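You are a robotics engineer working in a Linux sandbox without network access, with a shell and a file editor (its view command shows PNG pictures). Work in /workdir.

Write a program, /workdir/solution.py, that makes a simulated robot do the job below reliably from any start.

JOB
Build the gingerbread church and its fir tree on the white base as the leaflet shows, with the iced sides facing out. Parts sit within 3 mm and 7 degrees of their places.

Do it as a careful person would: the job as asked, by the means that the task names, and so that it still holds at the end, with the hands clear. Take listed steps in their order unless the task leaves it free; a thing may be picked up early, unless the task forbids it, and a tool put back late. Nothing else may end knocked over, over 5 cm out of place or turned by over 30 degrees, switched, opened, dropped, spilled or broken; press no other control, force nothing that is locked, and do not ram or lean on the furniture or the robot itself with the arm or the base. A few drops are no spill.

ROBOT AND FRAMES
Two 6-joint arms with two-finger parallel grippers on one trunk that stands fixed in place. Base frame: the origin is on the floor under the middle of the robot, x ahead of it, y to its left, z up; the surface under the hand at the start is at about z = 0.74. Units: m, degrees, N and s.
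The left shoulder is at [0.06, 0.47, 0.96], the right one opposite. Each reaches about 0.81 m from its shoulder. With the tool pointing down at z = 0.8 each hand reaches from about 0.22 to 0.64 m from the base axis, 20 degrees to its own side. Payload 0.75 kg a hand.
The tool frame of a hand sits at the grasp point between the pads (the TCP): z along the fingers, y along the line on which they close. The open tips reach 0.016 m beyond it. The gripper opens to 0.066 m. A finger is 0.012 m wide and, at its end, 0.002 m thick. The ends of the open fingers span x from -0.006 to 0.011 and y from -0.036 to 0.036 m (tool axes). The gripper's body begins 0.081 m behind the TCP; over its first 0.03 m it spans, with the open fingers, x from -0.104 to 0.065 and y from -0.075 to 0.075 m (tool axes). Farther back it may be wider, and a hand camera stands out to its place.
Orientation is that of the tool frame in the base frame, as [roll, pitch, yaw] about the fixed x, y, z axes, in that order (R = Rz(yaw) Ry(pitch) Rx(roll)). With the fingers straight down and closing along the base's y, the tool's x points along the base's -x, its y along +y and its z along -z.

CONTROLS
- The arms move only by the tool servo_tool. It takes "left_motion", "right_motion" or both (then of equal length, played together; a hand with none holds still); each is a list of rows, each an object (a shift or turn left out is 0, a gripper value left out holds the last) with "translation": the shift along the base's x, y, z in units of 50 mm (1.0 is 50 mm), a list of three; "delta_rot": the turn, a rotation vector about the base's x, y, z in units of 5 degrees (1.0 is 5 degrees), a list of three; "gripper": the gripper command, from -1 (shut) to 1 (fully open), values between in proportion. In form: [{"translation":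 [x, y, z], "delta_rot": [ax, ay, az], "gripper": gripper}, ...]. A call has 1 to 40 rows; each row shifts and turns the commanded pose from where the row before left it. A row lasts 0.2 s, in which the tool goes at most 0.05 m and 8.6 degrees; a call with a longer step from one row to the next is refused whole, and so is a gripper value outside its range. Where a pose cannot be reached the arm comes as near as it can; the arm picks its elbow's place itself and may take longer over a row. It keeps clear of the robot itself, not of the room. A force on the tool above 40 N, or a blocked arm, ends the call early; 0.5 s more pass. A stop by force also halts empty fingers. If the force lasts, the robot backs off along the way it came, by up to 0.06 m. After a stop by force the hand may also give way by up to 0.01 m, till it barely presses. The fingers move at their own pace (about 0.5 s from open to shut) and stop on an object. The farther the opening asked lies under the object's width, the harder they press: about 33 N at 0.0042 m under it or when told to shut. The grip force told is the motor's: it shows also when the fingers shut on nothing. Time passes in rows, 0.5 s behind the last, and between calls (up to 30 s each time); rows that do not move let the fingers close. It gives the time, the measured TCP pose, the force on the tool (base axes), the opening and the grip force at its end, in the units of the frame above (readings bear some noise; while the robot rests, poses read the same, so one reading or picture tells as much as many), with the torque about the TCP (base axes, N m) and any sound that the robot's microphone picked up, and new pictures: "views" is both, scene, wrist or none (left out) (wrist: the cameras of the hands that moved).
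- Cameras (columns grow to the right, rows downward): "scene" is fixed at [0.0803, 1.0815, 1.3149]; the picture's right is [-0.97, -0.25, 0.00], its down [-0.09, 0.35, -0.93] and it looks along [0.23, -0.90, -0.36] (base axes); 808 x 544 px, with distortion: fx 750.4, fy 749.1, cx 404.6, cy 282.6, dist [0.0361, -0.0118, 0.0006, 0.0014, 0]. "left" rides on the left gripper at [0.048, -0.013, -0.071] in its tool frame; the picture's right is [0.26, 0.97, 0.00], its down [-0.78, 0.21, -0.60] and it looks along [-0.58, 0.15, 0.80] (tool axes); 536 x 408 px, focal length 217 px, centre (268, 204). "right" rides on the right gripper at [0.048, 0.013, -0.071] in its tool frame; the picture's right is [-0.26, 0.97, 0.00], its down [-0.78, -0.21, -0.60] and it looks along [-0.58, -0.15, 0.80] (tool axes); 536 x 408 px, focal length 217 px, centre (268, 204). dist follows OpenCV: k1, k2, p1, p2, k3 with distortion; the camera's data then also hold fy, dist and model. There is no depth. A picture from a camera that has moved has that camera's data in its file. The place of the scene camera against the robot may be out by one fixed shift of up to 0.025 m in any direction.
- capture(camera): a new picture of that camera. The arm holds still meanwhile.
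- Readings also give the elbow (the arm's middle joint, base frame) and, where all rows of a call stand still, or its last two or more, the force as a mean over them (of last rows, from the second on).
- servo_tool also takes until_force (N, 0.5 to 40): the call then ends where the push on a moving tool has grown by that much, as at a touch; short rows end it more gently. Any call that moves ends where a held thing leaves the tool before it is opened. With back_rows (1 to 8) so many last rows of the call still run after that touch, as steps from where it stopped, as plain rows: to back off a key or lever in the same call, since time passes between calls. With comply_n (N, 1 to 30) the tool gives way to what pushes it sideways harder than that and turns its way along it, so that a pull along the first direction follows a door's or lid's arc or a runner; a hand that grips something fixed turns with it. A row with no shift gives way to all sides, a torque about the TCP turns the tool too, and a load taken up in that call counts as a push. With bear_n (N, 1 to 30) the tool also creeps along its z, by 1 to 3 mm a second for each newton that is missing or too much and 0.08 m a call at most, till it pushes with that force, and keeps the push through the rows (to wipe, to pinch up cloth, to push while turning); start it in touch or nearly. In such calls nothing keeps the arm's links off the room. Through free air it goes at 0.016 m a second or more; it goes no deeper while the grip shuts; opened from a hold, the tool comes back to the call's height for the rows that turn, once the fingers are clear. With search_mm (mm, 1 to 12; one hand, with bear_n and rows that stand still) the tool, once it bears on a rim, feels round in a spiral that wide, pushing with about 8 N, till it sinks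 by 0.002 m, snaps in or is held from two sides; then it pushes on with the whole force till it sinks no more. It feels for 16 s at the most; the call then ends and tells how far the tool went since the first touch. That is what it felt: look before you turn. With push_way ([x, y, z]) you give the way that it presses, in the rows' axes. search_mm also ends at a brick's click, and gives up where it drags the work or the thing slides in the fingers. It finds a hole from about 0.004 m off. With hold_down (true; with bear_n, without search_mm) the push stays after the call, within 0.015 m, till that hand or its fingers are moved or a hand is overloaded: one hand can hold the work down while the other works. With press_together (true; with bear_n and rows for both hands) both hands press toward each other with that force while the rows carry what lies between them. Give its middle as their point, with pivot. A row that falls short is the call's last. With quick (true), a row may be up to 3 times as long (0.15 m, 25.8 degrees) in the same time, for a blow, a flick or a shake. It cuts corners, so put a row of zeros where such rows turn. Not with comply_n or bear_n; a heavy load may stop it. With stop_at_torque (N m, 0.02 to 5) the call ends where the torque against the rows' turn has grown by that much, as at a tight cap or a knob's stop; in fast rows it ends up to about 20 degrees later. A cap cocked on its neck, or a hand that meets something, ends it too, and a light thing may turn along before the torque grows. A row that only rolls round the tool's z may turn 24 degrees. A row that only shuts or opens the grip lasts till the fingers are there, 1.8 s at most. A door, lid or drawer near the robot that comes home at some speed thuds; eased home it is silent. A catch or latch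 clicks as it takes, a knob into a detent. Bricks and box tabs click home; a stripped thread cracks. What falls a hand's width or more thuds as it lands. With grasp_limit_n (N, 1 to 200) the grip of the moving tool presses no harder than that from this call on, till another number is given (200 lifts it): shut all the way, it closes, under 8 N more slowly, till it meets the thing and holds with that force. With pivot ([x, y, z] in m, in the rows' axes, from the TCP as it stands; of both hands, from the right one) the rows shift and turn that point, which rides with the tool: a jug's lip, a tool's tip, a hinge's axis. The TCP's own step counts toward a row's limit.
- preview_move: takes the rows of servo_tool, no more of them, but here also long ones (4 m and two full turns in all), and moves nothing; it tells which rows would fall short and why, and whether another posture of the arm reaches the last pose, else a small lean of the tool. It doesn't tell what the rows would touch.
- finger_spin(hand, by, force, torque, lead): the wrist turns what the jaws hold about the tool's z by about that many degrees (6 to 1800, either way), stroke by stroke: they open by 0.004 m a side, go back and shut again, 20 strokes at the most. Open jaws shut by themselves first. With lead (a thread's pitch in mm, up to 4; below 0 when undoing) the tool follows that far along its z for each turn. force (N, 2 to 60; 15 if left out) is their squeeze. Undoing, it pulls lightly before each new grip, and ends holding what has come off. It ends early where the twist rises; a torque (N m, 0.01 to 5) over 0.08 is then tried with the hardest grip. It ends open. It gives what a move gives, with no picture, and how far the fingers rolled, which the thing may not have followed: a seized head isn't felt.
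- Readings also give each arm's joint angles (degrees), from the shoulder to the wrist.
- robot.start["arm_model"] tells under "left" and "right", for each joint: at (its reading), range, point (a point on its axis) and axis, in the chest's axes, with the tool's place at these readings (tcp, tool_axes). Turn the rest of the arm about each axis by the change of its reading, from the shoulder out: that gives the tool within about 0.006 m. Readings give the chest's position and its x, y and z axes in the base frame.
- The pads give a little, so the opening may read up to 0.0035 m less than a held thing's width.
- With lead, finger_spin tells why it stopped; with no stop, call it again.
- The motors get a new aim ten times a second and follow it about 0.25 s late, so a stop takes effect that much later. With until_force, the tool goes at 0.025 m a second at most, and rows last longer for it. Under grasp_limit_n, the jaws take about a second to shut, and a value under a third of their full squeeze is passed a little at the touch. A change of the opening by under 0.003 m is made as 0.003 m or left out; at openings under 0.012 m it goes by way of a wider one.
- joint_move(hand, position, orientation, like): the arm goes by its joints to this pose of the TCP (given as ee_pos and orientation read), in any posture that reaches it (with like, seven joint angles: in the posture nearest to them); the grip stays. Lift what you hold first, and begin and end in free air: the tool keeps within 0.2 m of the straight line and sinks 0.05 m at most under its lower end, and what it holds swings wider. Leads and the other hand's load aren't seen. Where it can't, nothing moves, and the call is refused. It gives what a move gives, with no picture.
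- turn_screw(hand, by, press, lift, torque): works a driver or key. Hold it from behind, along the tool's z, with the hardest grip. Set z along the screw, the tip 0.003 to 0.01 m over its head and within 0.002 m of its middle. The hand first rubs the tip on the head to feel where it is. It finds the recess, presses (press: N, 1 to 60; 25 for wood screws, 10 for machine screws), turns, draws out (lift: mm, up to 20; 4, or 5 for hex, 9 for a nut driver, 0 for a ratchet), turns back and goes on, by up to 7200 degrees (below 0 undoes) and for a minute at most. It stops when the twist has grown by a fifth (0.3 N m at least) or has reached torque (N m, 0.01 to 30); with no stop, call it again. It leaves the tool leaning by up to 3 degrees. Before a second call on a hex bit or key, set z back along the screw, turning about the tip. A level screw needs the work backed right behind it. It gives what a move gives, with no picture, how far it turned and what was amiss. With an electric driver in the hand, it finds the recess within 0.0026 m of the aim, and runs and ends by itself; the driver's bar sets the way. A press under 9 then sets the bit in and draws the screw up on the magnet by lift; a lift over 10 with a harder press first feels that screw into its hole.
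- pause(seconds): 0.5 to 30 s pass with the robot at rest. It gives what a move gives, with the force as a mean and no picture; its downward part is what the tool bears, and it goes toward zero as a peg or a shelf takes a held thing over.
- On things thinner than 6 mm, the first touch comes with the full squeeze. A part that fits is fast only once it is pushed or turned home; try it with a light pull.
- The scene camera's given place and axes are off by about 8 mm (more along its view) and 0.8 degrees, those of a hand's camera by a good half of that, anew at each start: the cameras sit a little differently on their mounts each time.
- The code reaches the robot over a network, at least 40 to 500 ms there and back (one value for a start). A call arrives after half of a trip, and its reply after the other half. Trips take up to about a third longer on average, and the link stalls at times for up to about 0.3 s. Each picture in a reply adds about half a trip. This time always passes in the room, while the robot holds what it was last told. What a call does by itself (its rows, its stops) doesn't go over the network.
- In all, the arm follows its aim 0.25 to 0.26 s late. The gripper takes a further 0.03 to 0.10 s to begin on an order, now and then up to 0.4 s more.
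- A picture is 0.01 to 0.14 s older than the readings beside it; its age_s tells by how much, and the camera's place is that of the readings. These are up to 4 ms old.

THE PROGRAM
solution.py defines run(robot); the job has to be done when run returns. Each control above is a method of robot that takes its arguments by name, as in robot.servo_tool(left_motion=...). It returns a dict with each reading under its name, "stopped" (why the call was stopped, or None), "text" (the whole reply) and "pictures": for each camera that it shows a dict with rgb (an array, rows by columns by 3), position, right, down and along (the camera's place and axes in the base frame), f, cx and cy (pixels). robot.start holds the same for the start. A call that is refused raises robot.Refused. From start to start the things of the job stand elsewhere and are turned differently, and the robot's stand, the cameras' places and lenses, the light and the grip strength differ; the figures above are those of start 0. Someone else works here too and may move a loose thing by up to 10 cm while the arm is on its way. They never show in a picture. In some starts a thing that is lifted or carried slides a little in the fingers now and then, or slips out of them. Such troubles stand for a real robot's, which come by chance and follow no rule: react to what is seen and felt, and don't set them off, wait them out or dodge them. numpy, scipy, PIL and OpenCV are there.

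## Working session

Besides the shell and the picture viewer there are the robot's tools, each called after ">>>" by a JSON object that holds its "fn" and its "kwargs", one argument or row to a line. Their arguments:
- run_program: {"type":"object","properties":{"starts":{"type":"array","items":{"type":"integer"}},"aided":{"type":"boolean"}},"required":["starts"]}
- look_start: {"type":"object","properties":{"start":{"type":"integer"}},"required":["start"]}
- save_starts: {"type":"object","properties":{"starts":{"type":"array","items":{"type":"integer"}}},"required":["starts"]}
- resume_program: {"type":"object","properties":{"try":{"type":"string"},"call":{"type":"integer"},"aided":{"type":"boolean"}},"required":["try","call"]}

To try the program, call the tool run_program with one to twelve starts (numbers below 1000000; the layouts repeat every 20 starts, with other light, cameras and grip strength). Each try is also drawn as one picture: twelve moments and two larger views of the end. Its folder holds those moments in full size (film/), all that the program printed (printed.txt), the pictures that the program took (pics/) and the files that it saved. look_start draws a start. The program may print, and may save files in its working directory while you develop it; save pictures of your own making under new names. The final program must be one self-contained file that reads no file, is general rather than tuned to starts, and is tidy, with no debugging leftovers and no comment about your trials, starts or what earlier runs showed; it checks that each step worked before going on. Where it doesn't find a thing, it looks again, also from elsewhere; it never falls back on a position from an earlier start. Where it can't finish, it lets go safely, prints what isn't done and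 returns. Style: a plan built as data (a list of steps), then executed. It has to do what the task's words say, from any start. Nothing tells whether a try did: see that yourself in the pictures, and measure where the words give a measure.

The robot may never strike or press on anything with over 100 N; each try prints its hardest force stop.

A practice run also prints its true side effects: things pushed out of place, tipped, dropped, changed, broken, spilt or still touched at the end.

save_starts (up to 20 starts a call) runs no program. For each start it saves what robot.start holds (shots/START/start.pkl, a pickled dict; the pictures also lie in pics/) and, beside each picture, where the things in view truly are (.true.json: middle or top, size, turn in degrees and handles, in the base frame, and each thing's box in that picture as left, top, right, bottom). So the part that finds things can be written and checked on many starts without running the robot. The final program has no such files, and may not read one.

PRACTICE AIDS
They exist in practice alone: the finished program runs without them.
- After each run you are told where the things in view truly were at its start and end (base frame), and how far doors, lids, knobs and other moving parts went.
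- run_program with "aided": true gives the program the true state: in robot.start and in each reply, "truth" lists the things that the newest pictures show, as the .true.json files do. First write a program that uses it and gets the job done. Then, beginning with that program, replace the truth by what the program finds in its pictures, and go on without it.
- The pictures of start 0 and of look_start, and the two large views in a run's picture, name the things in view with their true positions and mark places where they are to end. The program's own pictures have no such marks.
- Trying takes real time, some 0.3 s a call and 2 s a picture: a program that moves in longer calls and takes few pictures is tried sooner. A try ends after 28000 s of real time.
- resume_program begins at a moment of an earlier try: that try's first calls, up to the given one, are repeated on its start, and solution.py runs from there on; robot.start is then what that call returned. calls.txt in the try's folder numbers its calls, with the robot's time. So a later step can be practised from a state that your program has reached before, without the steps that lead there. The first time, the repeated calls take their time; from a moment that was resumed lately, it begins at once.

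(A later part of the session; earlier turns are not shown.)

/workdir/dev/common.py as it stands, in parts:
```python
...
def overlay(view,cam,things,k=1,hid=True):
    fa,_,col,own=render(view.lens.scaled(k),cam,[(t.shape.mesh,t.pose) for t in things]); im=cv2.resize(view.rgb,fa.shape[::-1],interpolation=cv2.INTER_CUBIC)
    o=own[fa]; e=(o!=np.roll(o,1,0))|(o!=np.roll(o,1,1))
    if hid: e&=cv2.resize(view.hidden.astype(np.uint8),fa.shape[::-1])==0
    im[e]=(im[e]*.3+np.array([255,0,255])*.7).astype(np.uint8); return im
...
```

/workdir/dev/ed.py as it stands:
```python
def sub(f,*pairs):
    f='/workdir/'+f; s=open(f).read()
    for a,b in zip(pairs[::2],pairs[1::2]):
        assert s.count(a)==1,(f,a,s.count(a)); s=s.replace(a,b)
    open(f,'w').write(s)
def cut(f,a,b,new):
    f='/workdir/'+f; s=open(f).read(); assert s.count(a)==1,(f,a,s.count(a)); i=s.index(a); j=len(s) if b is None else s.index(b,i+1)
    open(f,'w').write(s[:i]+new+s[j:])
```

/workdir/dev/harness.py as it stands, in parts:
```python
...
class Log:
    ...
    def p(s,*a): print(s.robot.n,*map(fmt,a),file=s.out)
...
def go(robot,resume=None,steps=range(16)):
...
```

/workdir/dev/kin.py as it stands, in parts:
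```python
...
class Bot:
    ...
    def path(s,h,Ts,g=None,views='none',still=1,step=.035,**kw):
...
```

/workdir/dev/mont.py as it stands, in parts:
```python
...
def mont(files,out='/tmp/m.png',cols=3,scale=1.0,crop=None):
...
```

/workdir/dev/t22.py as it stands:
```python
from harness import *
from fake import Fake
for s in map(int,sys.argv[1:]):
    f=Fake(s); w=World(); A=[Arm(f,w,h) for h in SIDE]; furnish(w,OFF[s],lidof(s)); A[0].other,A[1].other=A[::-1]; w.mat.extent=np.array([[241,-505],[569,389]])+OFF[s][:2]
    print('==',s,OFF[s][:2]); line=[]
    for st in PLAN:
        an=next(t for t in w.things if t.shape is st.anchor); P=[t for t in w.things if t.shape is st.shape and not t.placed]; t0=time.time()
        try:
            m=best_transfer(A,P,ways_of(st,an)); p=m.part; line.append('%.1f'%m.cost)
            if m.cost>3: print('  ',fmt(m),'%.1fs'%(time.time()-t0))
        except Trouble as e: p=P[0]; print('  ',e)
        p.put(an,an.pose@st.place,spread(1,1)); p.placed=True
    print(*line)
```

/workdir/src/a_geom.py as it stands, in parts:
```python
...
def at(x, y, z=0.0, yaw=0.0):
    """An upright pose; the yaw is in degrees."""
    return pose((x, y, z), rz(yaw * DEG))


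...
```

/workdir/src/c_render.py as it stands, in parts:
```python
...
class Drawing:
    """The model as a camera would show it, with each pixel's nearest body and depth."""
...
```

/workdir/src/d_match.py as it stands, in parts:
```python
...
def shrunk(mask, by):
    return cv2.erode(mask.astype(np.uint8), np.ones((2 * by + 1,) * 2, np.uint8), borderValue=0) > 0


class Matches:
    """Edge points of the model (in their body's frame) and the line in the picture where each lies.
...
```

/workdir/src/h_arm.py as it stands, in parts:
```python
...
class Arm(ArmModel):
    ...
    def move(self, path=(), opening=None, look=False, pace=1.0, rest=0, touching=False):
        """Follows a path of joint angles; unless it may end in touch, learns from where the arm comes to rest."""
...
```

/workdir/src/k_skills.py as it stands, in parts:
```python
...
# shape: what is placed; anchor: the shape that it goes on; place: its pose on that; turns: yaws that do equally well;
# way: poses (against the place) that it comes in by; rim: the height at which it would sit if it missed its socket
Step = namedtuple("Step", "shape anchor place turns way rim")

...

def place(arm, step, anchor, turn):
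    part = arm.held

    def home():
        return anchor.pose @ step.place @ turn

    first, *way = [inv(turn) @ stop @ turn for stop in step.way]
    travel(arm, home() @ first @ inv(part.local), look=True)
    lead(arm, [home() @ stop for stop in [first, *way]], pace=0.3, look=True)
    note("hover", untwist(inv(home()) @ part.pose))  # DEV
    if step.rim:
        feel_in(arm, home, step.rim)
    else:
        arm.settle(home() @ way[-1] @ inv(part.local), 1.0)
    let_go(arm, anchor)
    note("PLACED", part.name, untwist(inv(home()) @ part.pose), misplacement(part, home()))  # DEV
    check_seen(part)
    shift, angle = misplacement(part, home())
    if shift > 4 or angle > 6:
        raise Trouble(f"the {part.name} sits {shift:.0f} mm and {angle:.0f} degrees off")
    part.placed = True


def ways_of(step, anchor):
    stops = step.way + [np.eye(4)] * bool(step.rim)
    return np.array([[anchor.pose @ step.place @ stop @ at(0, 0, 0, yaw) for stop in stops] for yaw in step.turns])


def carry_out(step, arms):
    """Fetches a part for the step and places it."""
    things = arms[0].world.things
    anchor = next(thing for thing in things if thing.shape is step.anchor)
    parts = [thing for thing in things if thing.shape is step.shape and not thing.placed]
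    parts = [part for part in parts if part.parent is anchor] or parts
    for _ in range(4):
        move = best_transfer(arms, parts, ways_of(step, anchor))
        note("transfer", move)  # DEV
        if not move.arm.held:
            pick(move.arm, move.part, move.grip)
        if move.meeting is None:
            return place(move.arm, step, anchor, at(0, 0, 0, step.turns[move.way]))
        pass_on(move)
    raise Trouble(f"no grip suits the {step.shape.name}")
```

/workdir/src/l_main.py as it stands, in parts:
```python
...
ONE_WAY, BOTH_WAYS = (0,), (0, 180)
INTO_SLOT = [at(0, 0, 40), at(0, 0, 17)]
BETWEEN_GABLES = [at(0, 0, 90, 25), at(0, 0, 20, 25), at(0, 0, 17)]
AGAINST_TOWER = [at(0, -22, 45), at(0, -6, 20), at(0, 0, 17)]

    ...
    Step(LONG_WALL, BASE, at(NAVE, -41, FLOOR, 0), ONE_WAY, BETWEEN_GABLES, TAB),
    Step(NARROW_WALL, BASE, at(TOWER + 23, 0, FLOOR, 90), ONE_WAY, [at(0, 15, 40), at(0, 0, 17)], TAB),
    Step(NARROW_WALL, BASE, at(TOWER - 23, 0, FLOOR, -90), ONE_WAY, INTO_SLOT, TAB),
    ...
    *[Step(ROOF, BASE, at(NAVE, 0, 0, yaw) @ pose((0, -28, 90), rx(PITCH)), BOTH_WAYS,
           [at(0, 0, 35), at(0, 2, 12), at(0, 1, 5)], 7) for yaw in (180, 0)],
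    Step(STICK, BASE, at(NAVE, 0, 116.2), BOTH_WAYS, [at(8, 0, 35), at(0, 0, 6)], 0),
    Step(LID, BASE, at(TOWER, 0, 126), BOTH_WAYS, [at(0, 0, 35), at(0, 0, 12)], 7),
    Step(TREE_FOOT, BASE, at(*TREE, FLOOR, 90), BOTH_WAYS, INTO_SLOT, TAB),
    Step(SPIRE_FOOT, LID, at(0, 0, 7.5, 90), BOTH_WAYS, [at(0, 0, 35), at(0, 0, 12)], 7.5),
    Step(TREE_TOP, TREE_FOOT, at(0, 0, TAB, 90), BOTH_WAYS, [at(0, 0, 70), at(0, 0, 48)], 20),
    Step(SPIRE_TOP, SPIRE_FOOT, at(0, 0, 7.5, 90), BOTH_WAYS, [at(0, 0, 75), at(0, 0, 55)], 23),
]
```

```bash
cd /workdir && python3 - <<'E'
import sys; sys.path.insert(0,'dev')
from ed import *
sub('src/k_skills.py','"shape anchor place turns way rim"','"shape anchor place turns ways rim"',"# way: poses (against the place) that it comes in by;","# ways: rows of poses (against the place) that it may come in by;",
"def place(arm, step, anchor, turn):\n    part = arm.held\n","def place(arm, step, anchor, yaw, way):\n    part, turn = arm.held, at(0, 0, 0, yaw)\n","for stop in step.way]","for stop in way]",
"at(0, 0, 0, step.turns[move.way]))","*list(product(step.turns, step.ways))[move.way])")
cut('src/k_skills.py',"def ways_of","def carry_out",'''def ways_of(step, anchor):
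    return np.array([anchor.pose @ step.place @ np.array(way + [np.eye(4)] * bool(step.rim)) @ at(0, 0, 0, yaw)
                     for yaw, way in product(step.turns, step.ways)])


''')
sub('src/l_main.py',"INTO_SLOT = [at(0, 0, 40), at(0, 0, 17)]","INTO_SLOT = [[at(0, 0, 40), at(0, 0, 17)]]","[at(0, 0, 90, 25), at(0, 0, 20, 25), at(0, 0, 17)]","[[at(0, 0, 82, yaw), at(0, 0, 20, yaw), at(0, 0, 17)] for yaw in (-25, 25)]",
"[at(0, -22, 45), at(0, -6, 20), at(0, 0, 17)]","[[at(0, -22, 45), at(0, -6, 20), at(0, 0, 17)]]","[at(0, 15, 40), at(0, 0, 17)]","[[at(0, 15, 40), at(0, 0, 17)]]","[at(0, 0, 35), at(0, 2, 12), at(0, 1, 5)]","[[at(0, 0, 35), at(0, 2, 12), at(0, 1, 5)]]",
"[at(8, 0, 35), at(0, 0, 6)]","[[at(8, 0, 35), at(0, 0, 6)]]","126), BOTH_WAYS, [at(0, 0, 35), at(0, 0, 12)]","126), BOTH_WAYS, [[at(0, 0, 35), at(0, 0, 12)]]","90), BOTH_WAYS, [at(0, 0, 35), at(0, 0, 12)]","90), BOTH_WAYS, [[at(0, 0, 35), at(0, 0, 12)]]","[at(0, 0, 70), at(0, 0, 48)]","[[at(0, 0, 70), at(0, 0, 48)]]","[at(0, 0, 75), at(0, 0, 55)]","[[at(0, 0, 75), at(0, 0, 55)]]")
E
cd dev; time python3 t22.py 2 5 12; cd ..; cat > solution.py <<'E'
import sys; sys.path.insert(0,'/workdir/dev')
from harness import *
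def run(robot): go(robot)
E
python3 dev/fake.py 0; tail -5 /tmp/fk/out.txt
```

```text
== 2 [  0. 100.]
   7.9 tower lid right [ 0.  0. 12.] t10 -> left [ 0.  0. 12.] t10 at [284.  -2. 750.] 0.3s
2.5 0.8 2.0 0.6 0.7 0.2 1.4 0.8 2.6 0.5 1.8 7.9 1.5 0.8 1.0 0.9
== 5 [50. 50.]
   3.8 wide tower wall left [ -7.   0. 118.] t40 0.3s
   3.7 roof right [ 0.  0. 18.] t50 0.4s
   6.8 tower lid right [ 0.  0. 12.] t0 -> left [ 0.  0. 12.] t30 at [334. -52. 750.] 0.3s
1.8 1.7 2.8 0.6 1.5 1.5 3.8 1.8 3.7 0.4 2.0 6.8 1.3 2.3 1.0 1.8
== 12 [  0. 150.]
   4.9 gable wall right [-20.   0.  68.] t20 -> left [ 0.  0. 78.] t50 at [280.  34. 917.] 0.2s
   4.8 gable wall right [20.  0. 68.] t50 -> left [ 0.  0. 78.] t30 at [200. -34. 917.] 0.2s
   no arm can bring the long wall to its place
   6.1 tower lid right [ 0.  0. 12.] t10 -> left [ 0.  0. 12.] t0 at [284.  18. 750.] 0.3s
4.9 4.8 1.5 0.5 0.1 0.8 0.7 2.1 0.4 2.3 6.1 1.6 0.8 1.1 0.7
27 109.90000000000092 14.329819679260254
25 TROUBLE the fir tree top is not where it was
25 STEP 15 spire top
25 transfer 0.5 spire top left [ 0.  0. 64.] t0
26 #27 l t106/13 spire top 517 0.00 3188 0.01
26 TROUBLE the spire top is not where it was
real	0m10.510s
user	0m10.195s
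sys	0m0.308s
```

>>> {"fn": "run_program", "kwargs": {
  "starts": [0,13],
  "aided": true
}}

```text
start 0: the program ran to its end; ended at 281 s after 115 calls; force stops 0; side effects: church side front is still touched; picture: runs/012_start0/film.png
truly, at the start (base frame, m): gingerbread gable wall middle [0.53, -0.27, 0.802], turned -90.0 degrees; gingerbread gable wall middle [0.53, -0.415, 0.802], turned -90.0 degrees; gingerbread long wall middle [0.44, -0.285, 0.785], turned -90.0 degrees; gingerbread long wall middle [0.44, -0.425, 0.785], turned -90.0 degrees; gingerbread narrow tower wall middle [0.53, 0.34, 0.813], turned -90.0 degrees; gingerbread narrow tower wall middle [0.53, 0.255, 0.813], turned -90.0 degrees; gingerbread wide tower wall middle [0.53, 0.165, 0.813], turned -90.0 degrees; gingerbread wide tower wall middle [0.425, 0.325, 0.813], turned -90.0 degrees; gingerbread spire foot middle [0.425, 0.17, 0.779], turned -90.0 degrees; gingerbread spire top middle [0.425, 0.245, 0.804], turned -90.0 degrees; gingerbread fir tree foot middle [0.315, 0.21, 0.777], turned -90.0 degrees; gingerbread fir tree top middle [0.315, 0.31, 0.787], turned -90.0 degrees; gingerbread roof middle [0.3, -0.15, 0.762], turned -90.0 degrees; gingerbread roof middle [0.3, 0.04, 0.762], turned -90.0 degrees; peppermint stick middle [0.295, -0.38, 0.763], turned -90.0 degrees; gingerbread tower lid middle [0.38, -0.345, 0.757], turned 160.0 degrees
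truly, at the end (base frame, m): gingerbread gable wall middle [0.465, -0.174, 0.808], turned 0.0 degrees; gingerbread gable wall middle [0.465, -0.052, 0.808], turned -179.0 degrees; gingerbread long wall middle [0.506, -0.113, 0.791], turned 91.0 degrees; gingerbread long wall middle [0.254, -0.468, 1.01], turned -2.0 degrees; gingerbread narrow tower wall middle [0.531, 0.34, 0.813], turned -90.0 degrees; gingerbread narrow tower wall middle [0.531, 0.255, 0.813], turned -90.0 degrees; gingerbread wide tower wall middle [0.531, 0.165, 0.813], turned -90.0 degrees; gingerbread wide tower wall middle [0.426, 0.325, 0.813], turned -90.0 degrees; gingerbread spire foot middle [0.426, 0.17, 0.779], turned -90.0 degrees; gingerbread spire top middle [0.426, 0.245, 0.804], turned -90.0 degrees; gingerbread fir tree foot middle [0.316, 0.21, 0.777], turned -90.0 degrees; gingerbread fir tree top middle [0.316, 0.31, 0.787], turned -90.0 degrees; gingerbread roof middle [0.301, -0.15, 0.762], turned -90.0 degrees; gingerbread roof middle [0.301, 0.04, 0.762], turned -90.0 degrees; peppermint stick middle [0.296, -0.38, 0.763], turned -90.0 degrees; gingerbread tower lid middle [0.381, -0.345, 0.757], turned 160.0 degrees

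start 13: the program ran to its end; ended at 146 s after 54 calls; force stops 0; side effects: church tower right is still touched; picture: runs/012_start13/film.png
truly, at the start (base frame, m): gingerbread gable wall middle [0.58, -0.32, 0.802], turned -90.0 degrees; gingerbread gable wall middle [0.58, -0.465, 0.802], turned -90.0 degrees; gingerbread long wall middle [0.49, -0.335, 0.785], turned -90.0 degrees; gingerbread long wall middle [0.49, -0.475, 0.785], turned -90.0 degrees; gingerbread narrow tower wall middle [0.58, 0.29, 0.813], turned -90.0 degrees; gingerbread narrow tower wall middle [0.58, 0.205, 0.813], turned -90.0 degrees; gingerbread wide tower wall middle [0.58, 0.115, 0.813], turned -90.0 degrees; gingerbread wide tower wall middle [0.475, 0.275, 0.813], turned -90.0 degrees; gingerbread spire foot middle [0.475, 0.12, 0.779], turned -90.0 degrees; gingerbread spire top middle [0.475, 0.195, 0.804], turned -90.0 degrees; gingerbread fir tree foot middle [0.365, 0.16, 0.777], turned -90.0 degrees; gingerbread fir tree top middle [0.365, 0.26, 0.787], turned -90.0 degrees; gingerbread roof middle [0.35, -0.2, 0.762], turned -90.0 degrees; gingerbread roof middle [0.35, -0.01, 0.762], turned -90.0 degrees; peppermint stick middle [0.345, -0.43, 0.763], turned -90.0 degrees; gingerbread tower lid middle [0.408, -0.449, 0.757], turned 142.0 degrees
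truly, at the end (base frame, m): gingerbread gable wall middle [0.58, -0.32, 0.802], turned -90.0 degrees; gingerbread gable wall middle [0.584, -0.465, 0.802], turned -90.0 degrees; gingerbread long wall middle [0.469, -0.158, 0.791], turned -90.0 degrees; gingerbread long wall middle [0.551, -0.158, 0.791], turned 90.0 degrees; gingerbread narrow tower wall middle [0.238, 0.472, 1.0], turned -179.0 degrees; gingerbread narrow tower wall middle [0.58, 0.205, 0.813], turned -90.0 degrees; gingerbread wide tower wall middle [0.58, 0.115, 0.813], turned -90.0 degrees; gingerbread wide tower wall middle [0.475, 0.275, 0.813], turned -90.0 degrees; gingerbread spire foot middle [0.475, 0.12, 0.779], turned -90.0 degrees; gingerbread spire top middle [0.475, 0.195, 0.804], turned -90.0 degrees; gingerbread fir tree foot middle [0.365, 0.16, 0.777], turned -90.0 degrees; gingerbread fir tree top middle [0.365, 0.26, 0.787], turned -90.0 degrees; gingerbread roof middle [0.35, -0.2, 0.762], turned -90.0 degrees; gingerbread roof middle [0.35, -0.01, 0.762], turned -90.0 degrees; peppermint stick middle [0.345, -0.43, 0.763], turned -90.0 degrees; gingerbread tower lid middle [0.408, -0.449, 0.757], turned 142.0 degrees
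```

```bash
cd /workdir/runs; for d in 012*; do echo $d; grep -v "refit\|peck\|#\|seen\|hover" $d/out.txt | cut -c1-170; done
```

```text
012_start0
6 STEP 0 gable wall
6 transfer 0.4 gable wall right [ 0.  0. 78.] t10
10 shut 3.00 6.70 24.80
25 PLACED gable wall [-0.72 0.30 -0.71 | 0.51 0.90 0.01] 0.79 1.04
25 STEP 1 gable wall
25 transfer 0.2 gable wall right [ 0.  0. 78.] t0
30 shut 3.00 6.70 25.10
43 PLACED gable wall [0.52 0.62 -0.40 | 0.28 -0.45 0.12] 0.56 0.54
43 STEP 2 long wall
43 transfer 0.5 long wall right [ 0.  0. 52.] t10
48 shut 3.00 6.70 24.60
60 PLACED long wall [0.98 0.06 -1.15 | 0.44 -1.51 0.49] 1.22 1.65
60 STEP 3 long wall
60 transfer 0.2 long wall right [ 0.  0. 52.] t0
65 shut 3.00 6.70 24.50
114 TROUBLE the long wall does not go into its place
012_start13
6 STEP 0 gable wall
6 transfer 0.5 gable wall right [ 0.  0. 78.] t10
8 TROUBLE the gable wall is not where it was
8 STEP 1 gable wall
8 transfer 0.2 gable wall right [ 0.  0. 78.] t0
9 TROUBLE the gable wall is not where it was
9 STEP 2 long wall
9 transfer 0.6 long wall right [ 0.  0. 52.] t10
13 shut 3.00 6.70 23.20
25 PLACED long wall [1.31 0.49 0.59 | 0.76 -1.93 -0.31] 0.52 2.10
25 STEP 3 long wall
25 transfer 0.2 long wall right [ 0.  0. 52.] t0
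30 shut 3.00 6.70 23.30
43 PLACED long wall [0.41 0.60 -0.56 | 0.52 -0.71 -0.28] 0.65 0.92
43 STEP 4 narrow tower wall
43 transfer 6.0 narrow tower wall left [  0.   0. 108.] t10 -> right [-8.  0. 88.] t60 at [216.  77. 902.]
49 shut 3.00 6.80 22.50
52 TROUBLE the narrow tower wall is not where it was
```

```bash
cd /workdir/runs; cut -c1-130 012_start0/out.txt | sed -n '7,42p;100,150p'; echo; cut -c1-130 012_start13/out.txt | sed -n '1,18p'; tail -12 012_start13/out.txt
```

```text
0 #6 r t0/2 long wall 102 0.85 1304 0.92
0 #7 r t0/2 long wall 396 0.70 1306 0.90
2 #8 r t9/12 roof 0 0.00 0 0.00
3 #9 r t11/15 gable wall 0 0.00 0 0.00
5 #10 l t20/26 roof 0 0.00 0 0.00
6 #11 l t23/31 spire foot 0 0.00 0 0.00
6 STEP 0 gable wall
6 transfer 0.4 gable wall right [ 0.  0. 78.] t10
8 #12 r t31/42 gable wall 620 0.51 5106 1.00
9 #13 r t33/45 gable wall 768 0.50 8314 1.00
10 shut 3.00 6.70 24.80
11 refit 0.51 0.51 [-1.80 -0.40 2.60 | -0.44 2.48 0.38]
11 #14 r t37/55 gable wall 473 0.51 6599 0.99
13 refit 0.68 0.69 [-0.83 -0.34 1.68 | -0.21 1.35 0.22]
13 #15 r t48/78 gable wall 533 0.68 6617 1.00
14 refit 0.61 0.73 [-0.55 -0.18 0.79 | -0.17 0.14 -0.04]
14 #16 r t50/83 gable wall 523 0.73 6502 1.00
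14 hover [1.99 -2.34 18.94 | 0.28 -0.25 0.30]
15 peck 0 [0. 0.] [0.01 0.38 15.11 | 0.25 -0.13 0.17] [11.4 13.9 -2.2] 25.30
16 peck 0 [0. 0.] [0.80 2.13 9.91 | 0.34 -0.33 0.13] [-1.6 -2.1  2. ] 24.40
17 peck 0 [0. 0.] [0.47 1.37 7.82 | 0.24 -0.32 0.24] [-2.2 -1.6  4.8] 24.30
18 peck 0 [0. 0.] [0.70 1.11 3.23 | 0.34 -0.42 0.30] [1.6 2.  2.9] 24.80
19 peck 0 [0. 0.] [1.05 1.17 -0.67 | 0.43 -0.52 0.27] [-1.9 -1.6  2.6] 24.30
20 peck 0 [0. 0.] [0.57 0.75 -2.36 | 0.34 -0.41 0.18] [-0.8  0.1  7.1] 25.00
21 peck 0 [0. 0.] [0.55 0.30 -2.36 | 0.25 -0.41 0.20] [-1.3 -0.8  8.5] 24.90
22 refit 0.76 0.78 [0.13 -0.01 -0.08 | -0.23 -0.38 -0.16]
22 #17 r t60/106 gable wall 542 0.76 6589 1.00
22 seen [0.41 -0.05 -1.86 | 0.50 -0.47 0.12]
25 #18 r t65/115 gable wall 554 0.85 4796 1.00
25 PLACED gable wall [-0.72 0.30 -0.71 | 0.51 0.90 0.01] 0.79 1.04
25 STEP 1 gable wall
25 transfer 0.2 gable wall right [ 0.  0. 78.] t0
27 #19 r t75/128 gable wall 569 0.69 4047 1.00
28 #20 r t77/131 gable wall 735 0.60 8122 1.00
30 shut 3.00 6.70 25.10
31 refit 0.52 0.54 [-0.28 -0.03 0.51 | -0.02 0.09 -0.05]
73 peck 2 [0.1 0. ] [-2.66 -4.97 9.27 | -0.36 -0.34 0.91] [-5.2 -3.  14.4] 25.10
74 refit 0.72 0.77 [-0.47 0.00 0.05 | 0.02 -0.07 -0.13]
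74 #39 r t175/345 long wall 520 0.72 8669 1.00
74 seen [-3.38 -4.91 9.85 | -0.40 -0.30 1.01]
75 peck 3 [-0.1  0.1] [-3.27 -4.27 9.55 | -0.40 -0.32 0.93] [-3.3 -1.4 14.7] 25.60
76 peck 4 [0.4 0.3] [-3.89 -3.69 9.57 | -0.27 -0.03 0.81] [-0.5  2.3 15.3] 26.10
77 refit 0.73 0.75 [0.02 0.02 -0.01 | 0.16 -0.23 -0.01]
77 #40 r t183/367 long wall 513 0.73 8418 1.00
77 seen [-4.57 -3.90 9.80 | -0.72 0.03 0.59]
78 peck 5 [-0.3 -0.5] [-3.61 -4.10 9.58 | -0.41 -0.11 0.60] [-2.2 -0.7 15.2] 25.70
79 peck 6 [-0.3  0. ] [-4.11 -3.16 9.28 | -0.29 -0.01 0.80] [-2.9 -0.4 16.3] 25.40
80 refit 0.71 0.74 [0.00 -0.06 0.64 | 0.15 0.83 0.19]
80 #41 r t190/389 long wall 507 0.71 8178 1.00
80 seen [-4.70 -3.19 9.70 | -0.76 0.00 0.54]
81 peck 7 [-1.3 -0.1] [-5.01 -2.59 9.31 | -0.13 0.05 0.99] [-0.7  1.5 15.7] 25.30
82 peck 8 [-0.8 -0.5] [-4.30 -2.78 9.30 | -0.13 0.04 0.69] [-1.1  1.  14.9] 25.90
83 refit 0.75 0.74 [0.33 -0.09 0.65 | 0.05 1.01 0.21]
83 #42 r t197/411 long wall 504 0.75 8086 1.00
83 seen [-4.81 -2.72 9.60 | -0.29 0.11 0.50]
84 peck 9 [-0.4 -0.2] [-3.87 -2.73 9.32 | -0.25 -0.01 0.37] [ 0.   2.7 14.2] 26.10
85 peck 10 [0.3 0.8] [-3.96 -3.05 9.31 | -0.26 -0.11 0.38] [-5.7 -2.3 14.1] 25.60
86 refit 0.72 0.74 [-0.43 0.01 -0.03 | -0.07 0.02 0.01]
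86 #43 r t205/434 long wall 505 0.72 8169 1.00
86 seen [-4.70 -2.57 9.53 | 0.01 0.20 0.29]
87 peck 11 [-0.1  1.2] [-4.48 -2.55 9.46 | -0.21 -0.05 0.59] [-6.3 -4.3 12.7] 25.30
88 peck 12 [-0.6  0.3] [-4.55 -2.73 9.35 | -0.11 -0.06 0.48] [-3.  -0.8 13.7] 25.30
89 refit 0.73 0.75 [0.40 -0.07 0.25 | -0.06 0.46 0.09]
89 #44 r t212/457 long wall 504 0.73 8268 1.00
89 seen [-5.16 -2.27 9.71 | 0.25 0.22 0.39]
90 peck 13 [0.9 0.1] [-3.72 -2.13 9.32 | -0.23 0.07 0.31] [-1.9  2.2 15.7] 25.70
91 peck 14 [-0.8 -1. ] [-4.28 -2.74 9.30 | -0.14 -0.04 0.31] [-5.2 -5.4 14.8] 24.80
92 refit 0.71 0.73 [-0.14 -0.04 0.02 | -0.10 0.16 0.14]
92 #45 r t219/479 long wall 508 0.71 8382 1.00
92 seen [-4.77 -2.38 9.47 | 0.12 0.29 0.09]
93 peck 15 [-0.5  0.3] [-4.27 -2.28 9.30 | -0.27 -0.01 0.44] [-10.3  -8.1  13.7] 25.00
94 peck 16 [-1.2 -0.3] [-4.90 -1.01 9.16 | 0.14 0.06 0.52] [-3.2 -0.7 16.1] 26.20
95 refit 0.69 0.70 [0.85 -0.13 0.77 | 0.24 1.32 0.12]
95 #46 r t227/501 long wall 501 0.69 8190 1.00
95 seen [-5.62 -1.23 9.51 | -0.38 0.33 0.50]
96 peck 17 [-0.2  0.6] [-5.19 -1.48 9.09 | -0.12 0.03 0.50] [-1.3  1.  15.5] 26.30
97 peck 18 [0.3 0.4] [-4.77 -1.61 9.17 | -0.13 -0.07 0.51] [-3.7 -2.  14.3] 25.70
98 refit 0.72 0.72 [0.36 -0.09 0.42 | 0.02 0.89 0.06]
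98 #47 r t234/524 long wall 502 0.72 8266 1.00
98 seen [-5.52 -1.15 9.53 | -0.00 0.44 0.53]
99 peck 19 [-0.8 -0.2] [-4.93 -1.01 9.24 | 0.06 -0.11 0.44] [-2.3  0.8 16.9] 25.70
100 peck 20 [0.9 1.8] [-4.89 -0.15 9.28 | 0.09 0.20 0.63] [-3.1  0.  17.5] 26.50
101 refit 0.66 0.69 [0.54 -0.08 0.78 | 0.21 1.48 0.16]
101 #48 r t241/545 long wall 503 0.66 8049 1.00
101 seen [-5.72 -0.55 9.45 | -0.53 0.44 0.57]
102 peck 21 [-1.5  1.8] [-5.48 -0.60 9.30 | -0.25 -0.05 0.64] [-4.7 -3.8 15.6] 25.50
103 peck 22 [1.6 0.9] [-4.17 -1.73 9.18 | -0.03 0.13 0.71] [-8.1 -5.  12.8] 25.50

0 #0 l t0/0 roof 564 0.97 8492 0.98
0 #1 l t0/0 roof 567 0.98 8536 0.98
0 #2 l t0/1 roof 569 0.98 8536 0.98
0 #3 l t0/1 roof 1641 0.93 8539 0.98
0 #4 r t0/1 peppermint stick 49 0.18 448 0.78
0 #5 r t0/1 peppermint stick 47 0.38 444 0.89
0 #6 r t0/2 peppermint stick 45 1.00 460 1.00
0 #7 r t0/2 peppermint stick 129 0.55 455 1.00
2 #8 r t10/13 roof 0 0.00 0 0.00
3 #9 r t12/17 gable wall 0 0.00 0 0.00
5 #10 l t22/28 roof 0 0.00 0 0.00
6 #11 l t25/34 spire foot 0 0.00 0 0.00
6 STEP 0 gable wall
6 transfer 0.5 gable wall right [ 0.  0. 78.] t10
8 #12 r t34/45 gable wall 610 0.00 5084 0.43
8 TROUBLE the gable wall is not where it was
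8 STEP 1 gable wall
8 transfer 0.2 gable wall right [ 0.  0. 78.] t0
43 PLACED long wall [0.41 0.60 -0.56 | 0.52 -0.71 -0.28] 0.65 0.92
43 STEP 4 narrow tower wall
43 transfer 6.0 narrow tower wall left [  0.   0. 108.] t10 -> right [-8.  0. 88.] t60 at [216.  77. 902.]
45 #28 l t118/210 narrow tower wall 274 0.66 2128 0.94
46 #29 l t120/215 narrow tower wall 433 0.31 5847 1.00
49 shut 3.00 6.80 22.50
50 refit 0.57 0.81 [-1.23 0.01 0.45 | 0.20 0.74 0.27]
50 #30 l t126/227 narrow tower wall 208 0.81 3124 1.00
51 refit 0.72 0.70 [-0.22 -0.02 -0.39 | 0.06 0.12 0.07]
51 #31 l t132/239 narrow tower wall 190 0.72 3144 1.00
52 #32 r t138/249 narrow tower wall 354 0.00 3434 0.38
52 TROUBLE the narrow tower wall is not where it was
```

```bash
cd /workdir/dev; cat > v.py <<'E'
"""v.py RUN [-3] ids: overlays of logged looks"""
from harness import *
def load(run,i): return pickle.load(open(glob.glob(f'/workdir/runs/{run}')[0]+'/L/%03d.pkl'%i,'rb'))
class T:
    def __init__(s,sh,p): s.shape,s.pose=sh,p
if __name__=='__main__':
    a=sys.argv[2:]; three='-3' in a; ims=[]; run=sys.argv[1]
    for i in a:
        if i=='-3': continue
        if '_' in i: run=i; continue
        r=load(run,int(i)); v=r['view']; B=[(s.mesh,p) for s,p in r['things']]
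        if three:
            d=Drawing(v.lens,r['cam'],B,3); m=Matches(v.rgb,v.hidden,v.lens,r['cam'],B,2,1,3,6000)
            im=v.rgb.copy(); good=(m.score>.62)&(np.abs(m.miss)<.6); p=np.rint(m.seen).astype(int); im[p[:,1],p[:,0]]=np.where(good[:,None],[0,255,0],np.where((m.score>.62)[:,None],[255,255,0],[255,0,255]))
            ims+=[v.rgb,d.rgb.astype(np.uint8),im]
        else: ims.append(overlay(v,r['cam'],[T(*t) for t in r['things']]))
    mont(ims,cols=3)
E
python3 v.py 012_start13 0 1 2 3 6 7 8 $(ls ../runs/012_start13/L | tail -3 | cut -c1-3)
```

```text
(no output)
```

View /tmp/m.png

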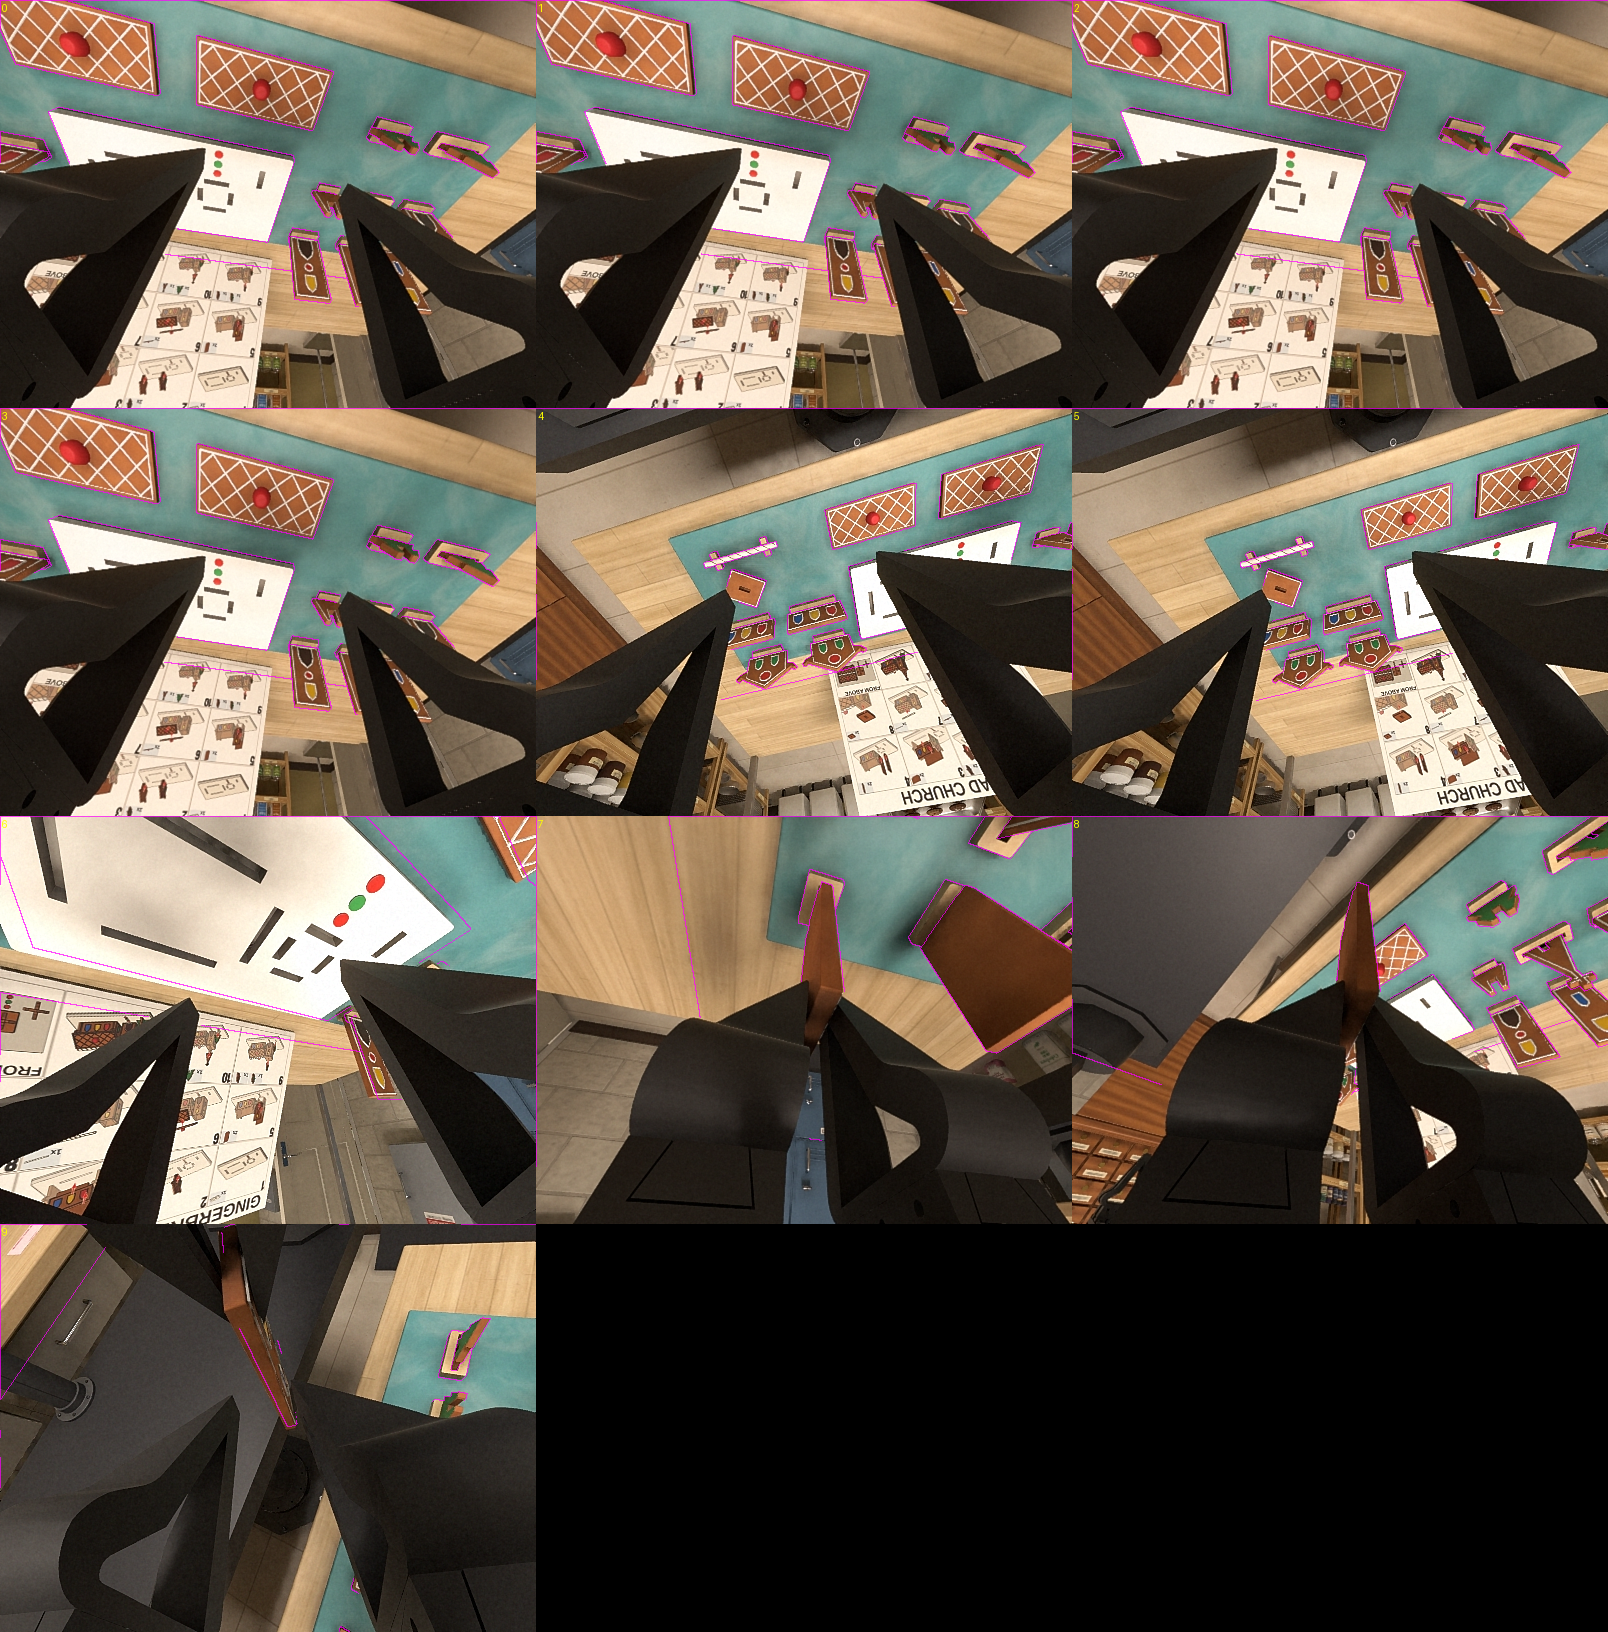

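```bash
cd /workdir/dev; cut -c1-130 ../runs/012_start0/out.txt | sed -n '88,100p'; grep hover ../runs/012*/out.txt; cat > t25.py <<'E'
from v import *
for run in ('012_start0','012_start13'):
  for i in [3,7]+list(range(8,32,2)):
    r=load(run,i); v=r['view']; B=[(s.mesh,p) for s,p in r['things']]; d=Drawing(v.lens,r['cam'],B,1); rgb=v.rgb.astype(float)
    h=hue(rgb); teal=(h[...,0]<-.15)&(np.abs(h[...,1])<.2)&(d.owner==0)&~v.hidden; th=shrunk(d.owner>0,1)&~v.hidden
    f=lambda m:(lambda q:np.r_[np.median(q/q[:,1:2],0)[::2],np.median(q[:,1])])((rgb[m]+2)/(d.rgb[m]+2))
    print(run,i,r['hand'][0],f(teal),f(th),rgb.mean((0,1)))
E
python3 t25.py
```

```text
66 #35 r t153/286 long wall 631 0.57 8845 1.00
67 refit 0.94 0.95 [-0.95 -0.07 0.44 | -0.06 0.43 0.04]
67 #36 r t157/295 long wall 570 0.94 8873 1.00
68 refit 0.71 0.78 [-0.66 0.01 0.09 | -0.07 0.49 -0.10]
68 #37 r t163/309 long wall 513 0.71 9011 1.00
68 hover [-3.72 -5.66 17.86 | -0.23 0.09 1.74]
69 peck 0 [0. 0.] [-0.79 -6.41 11.35 | -0.83 -0.38 0.71] [-10.1  -6.6   2.2] 24.70
70 peck 0 [0. 0.] [-2.48 -4.39 10.86 | -0.41 0.00 0.79] [-2.7  1.1 11.5] 25.20
71 refit 0.44 0.78 [-1.00 -0.07 0.33 | 1.20 0.06 -0.57]
71 #38 r t168/323 long wall 515 0.78 8654 1.00
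71 seen [-2.42 -5.49 10.29 | -1.54 0.00 1.85]
72 peck 1 [ 0. -0.] [-2.67 -4.88 9.27 | -0.35 -0.33 1.41] [-6.1 -2.5 11.6] 25.30
73 peck 2 [0.1 0. ] [-2.66 -4.97 9.27 | -0.36 -0.34 0.91] [-5.2 -3.  14.4] 25.10
../runs/012_start0/out.txt:14 hover [1.99 -2.34 18.94 | 0.28 -0.25 0.30]
../runs/012_start0/out.txt:33 hover [2.10 0.47 17.68 | 0.50 -0.29 0.17]
../runs/012_start0/out.txt:51 hover [2.80 0.38 16.13 | 0.60 -0.49 0.35]
../runs/012_start0/out.txt:68 hover [-3.72 -5.66 17.86 | -0.23 0.09 1.74]
../runs/012_start13/out.txt:16 hover [0.75 -2.19 16.92 | -0.58 -0.25 -1.12]
../runs/012_start13/out.txt:33 hover [-1.48 -1.99 16.51 | -0.69 0.16 0.45]
012_start0 3 l [1.16 0.97 0.87] [1.02 0.98 0.94] [98.21 96.15 84.28]
012_start0 7 r [1.26 0.95 1.21] [0.99 1.01 1.2 ] [127.21 112.95  93.48]
012_start0 8 r [1.23 0.96 1.08] [1.08 0.95 1.1 ] [131.79 119.58 105.49]
012_start0 10 l [1.14 0.97 0.97] [1.04 0.96 0.87] [115.75 109.51  97.41]
012_start0 12 r [1.28 0.95 1.19] [0.98 1.02 1.37] [101.35  86.67  67.54]
012_start0 14 r [1.28 0.95 1.11] [0.99 1.01 1.27] [90.51 77.62 61.41]
012_start0 16 r [1.23 0.95 1.11] [1.07 0.95 1.09] [105.42  99.44  88.66]
012_start0 18 r [1.23 0.95 1.2 ] [1.02 0.95 1.16] [110.01 106.2   95.83]
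012_start0 20 r [1.27 0.95 1.24] [0.99 1.03 1.2 ] [102.36  91.86  74.54]
012_start0 22 r [1.22 0.95 1.06] [1.02 0.99 1.2 ] [97.44 88.73 77.05]
012_start0 24 r [1.2  0.95 1.09] [1.02 0.99 1.18] [99.93 94.07 83.65]
012_start0 26 r [1.25 0.95 1.24] [1.01 1.07 1.16] [90.25 86.31 72.12]
012_start0 28 r [1.25 0.95 1.13] [1.   1.1  1.03] [76.31 74.32 62.83]
012_start0 30 r [1.21 0.95 0.99] [1.07 0.96 0.91] [91.96 81.8  70.25]
012_start13 3 l [1.25 0.93 1.13] [1.01 1.   1.18] [126.54 116.25  97.64]
012_start13 7 r [1.22 0.94 1.22] [0.98 1.04 1.24] [124.8  112.72  93.  ]
012_start13 8 r [1.16 0.95 1.31] [1.06 0.94 1.12] [152.93 144.94 129.51]
012_start13 10 l [1.25 0.92 0.88] [1.09 0.93 0.94] [133.08 118.99 103.25]
012_start13 12 r [1.28 0.95 1.31] [0.97 1.02 1.33] [113.52 100.65  79.38]
012_start13 14 r [1.25 0.94 1.06] [1.01 1.   1.14] [97.99 90.98 75.18]
012_start13 16 r [1.26 0.94 1.11] [1.01 1.   1.1 ] [98.07 89.56 73.04]
012_start13 18 r [1.21 0.94 0.95] [1.05 0.95 1.07] [107.13  96.98  83.97]
012_start13 20 r [1.2  0.94 0.93] [1.05 0.95 1.01] [101.89  93.48  80.94]
012_start13 22 r [1.25 0.94 1.29] [1.01 1.02 1.15] [89.89 90.75 76.9 ]
012_start13 24 r [1.23 0.95 1.34] [0.99 1.02 1.2 ] [124.53 109.72  92.28]
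012_start13 26 r [1.26 0.95 1.35] [1.04 0.96 1.1 ] [106.17  92.47  77.16]
012_start13 28 l [1.28 0.94 1.19] [1.04 0.95 1.08] [102.38  91.13  73.03]
012_start13 30 l [1.29 0.94 1.14] [1.05 0.92 1.01] [100.62  86.9   67.38]
```

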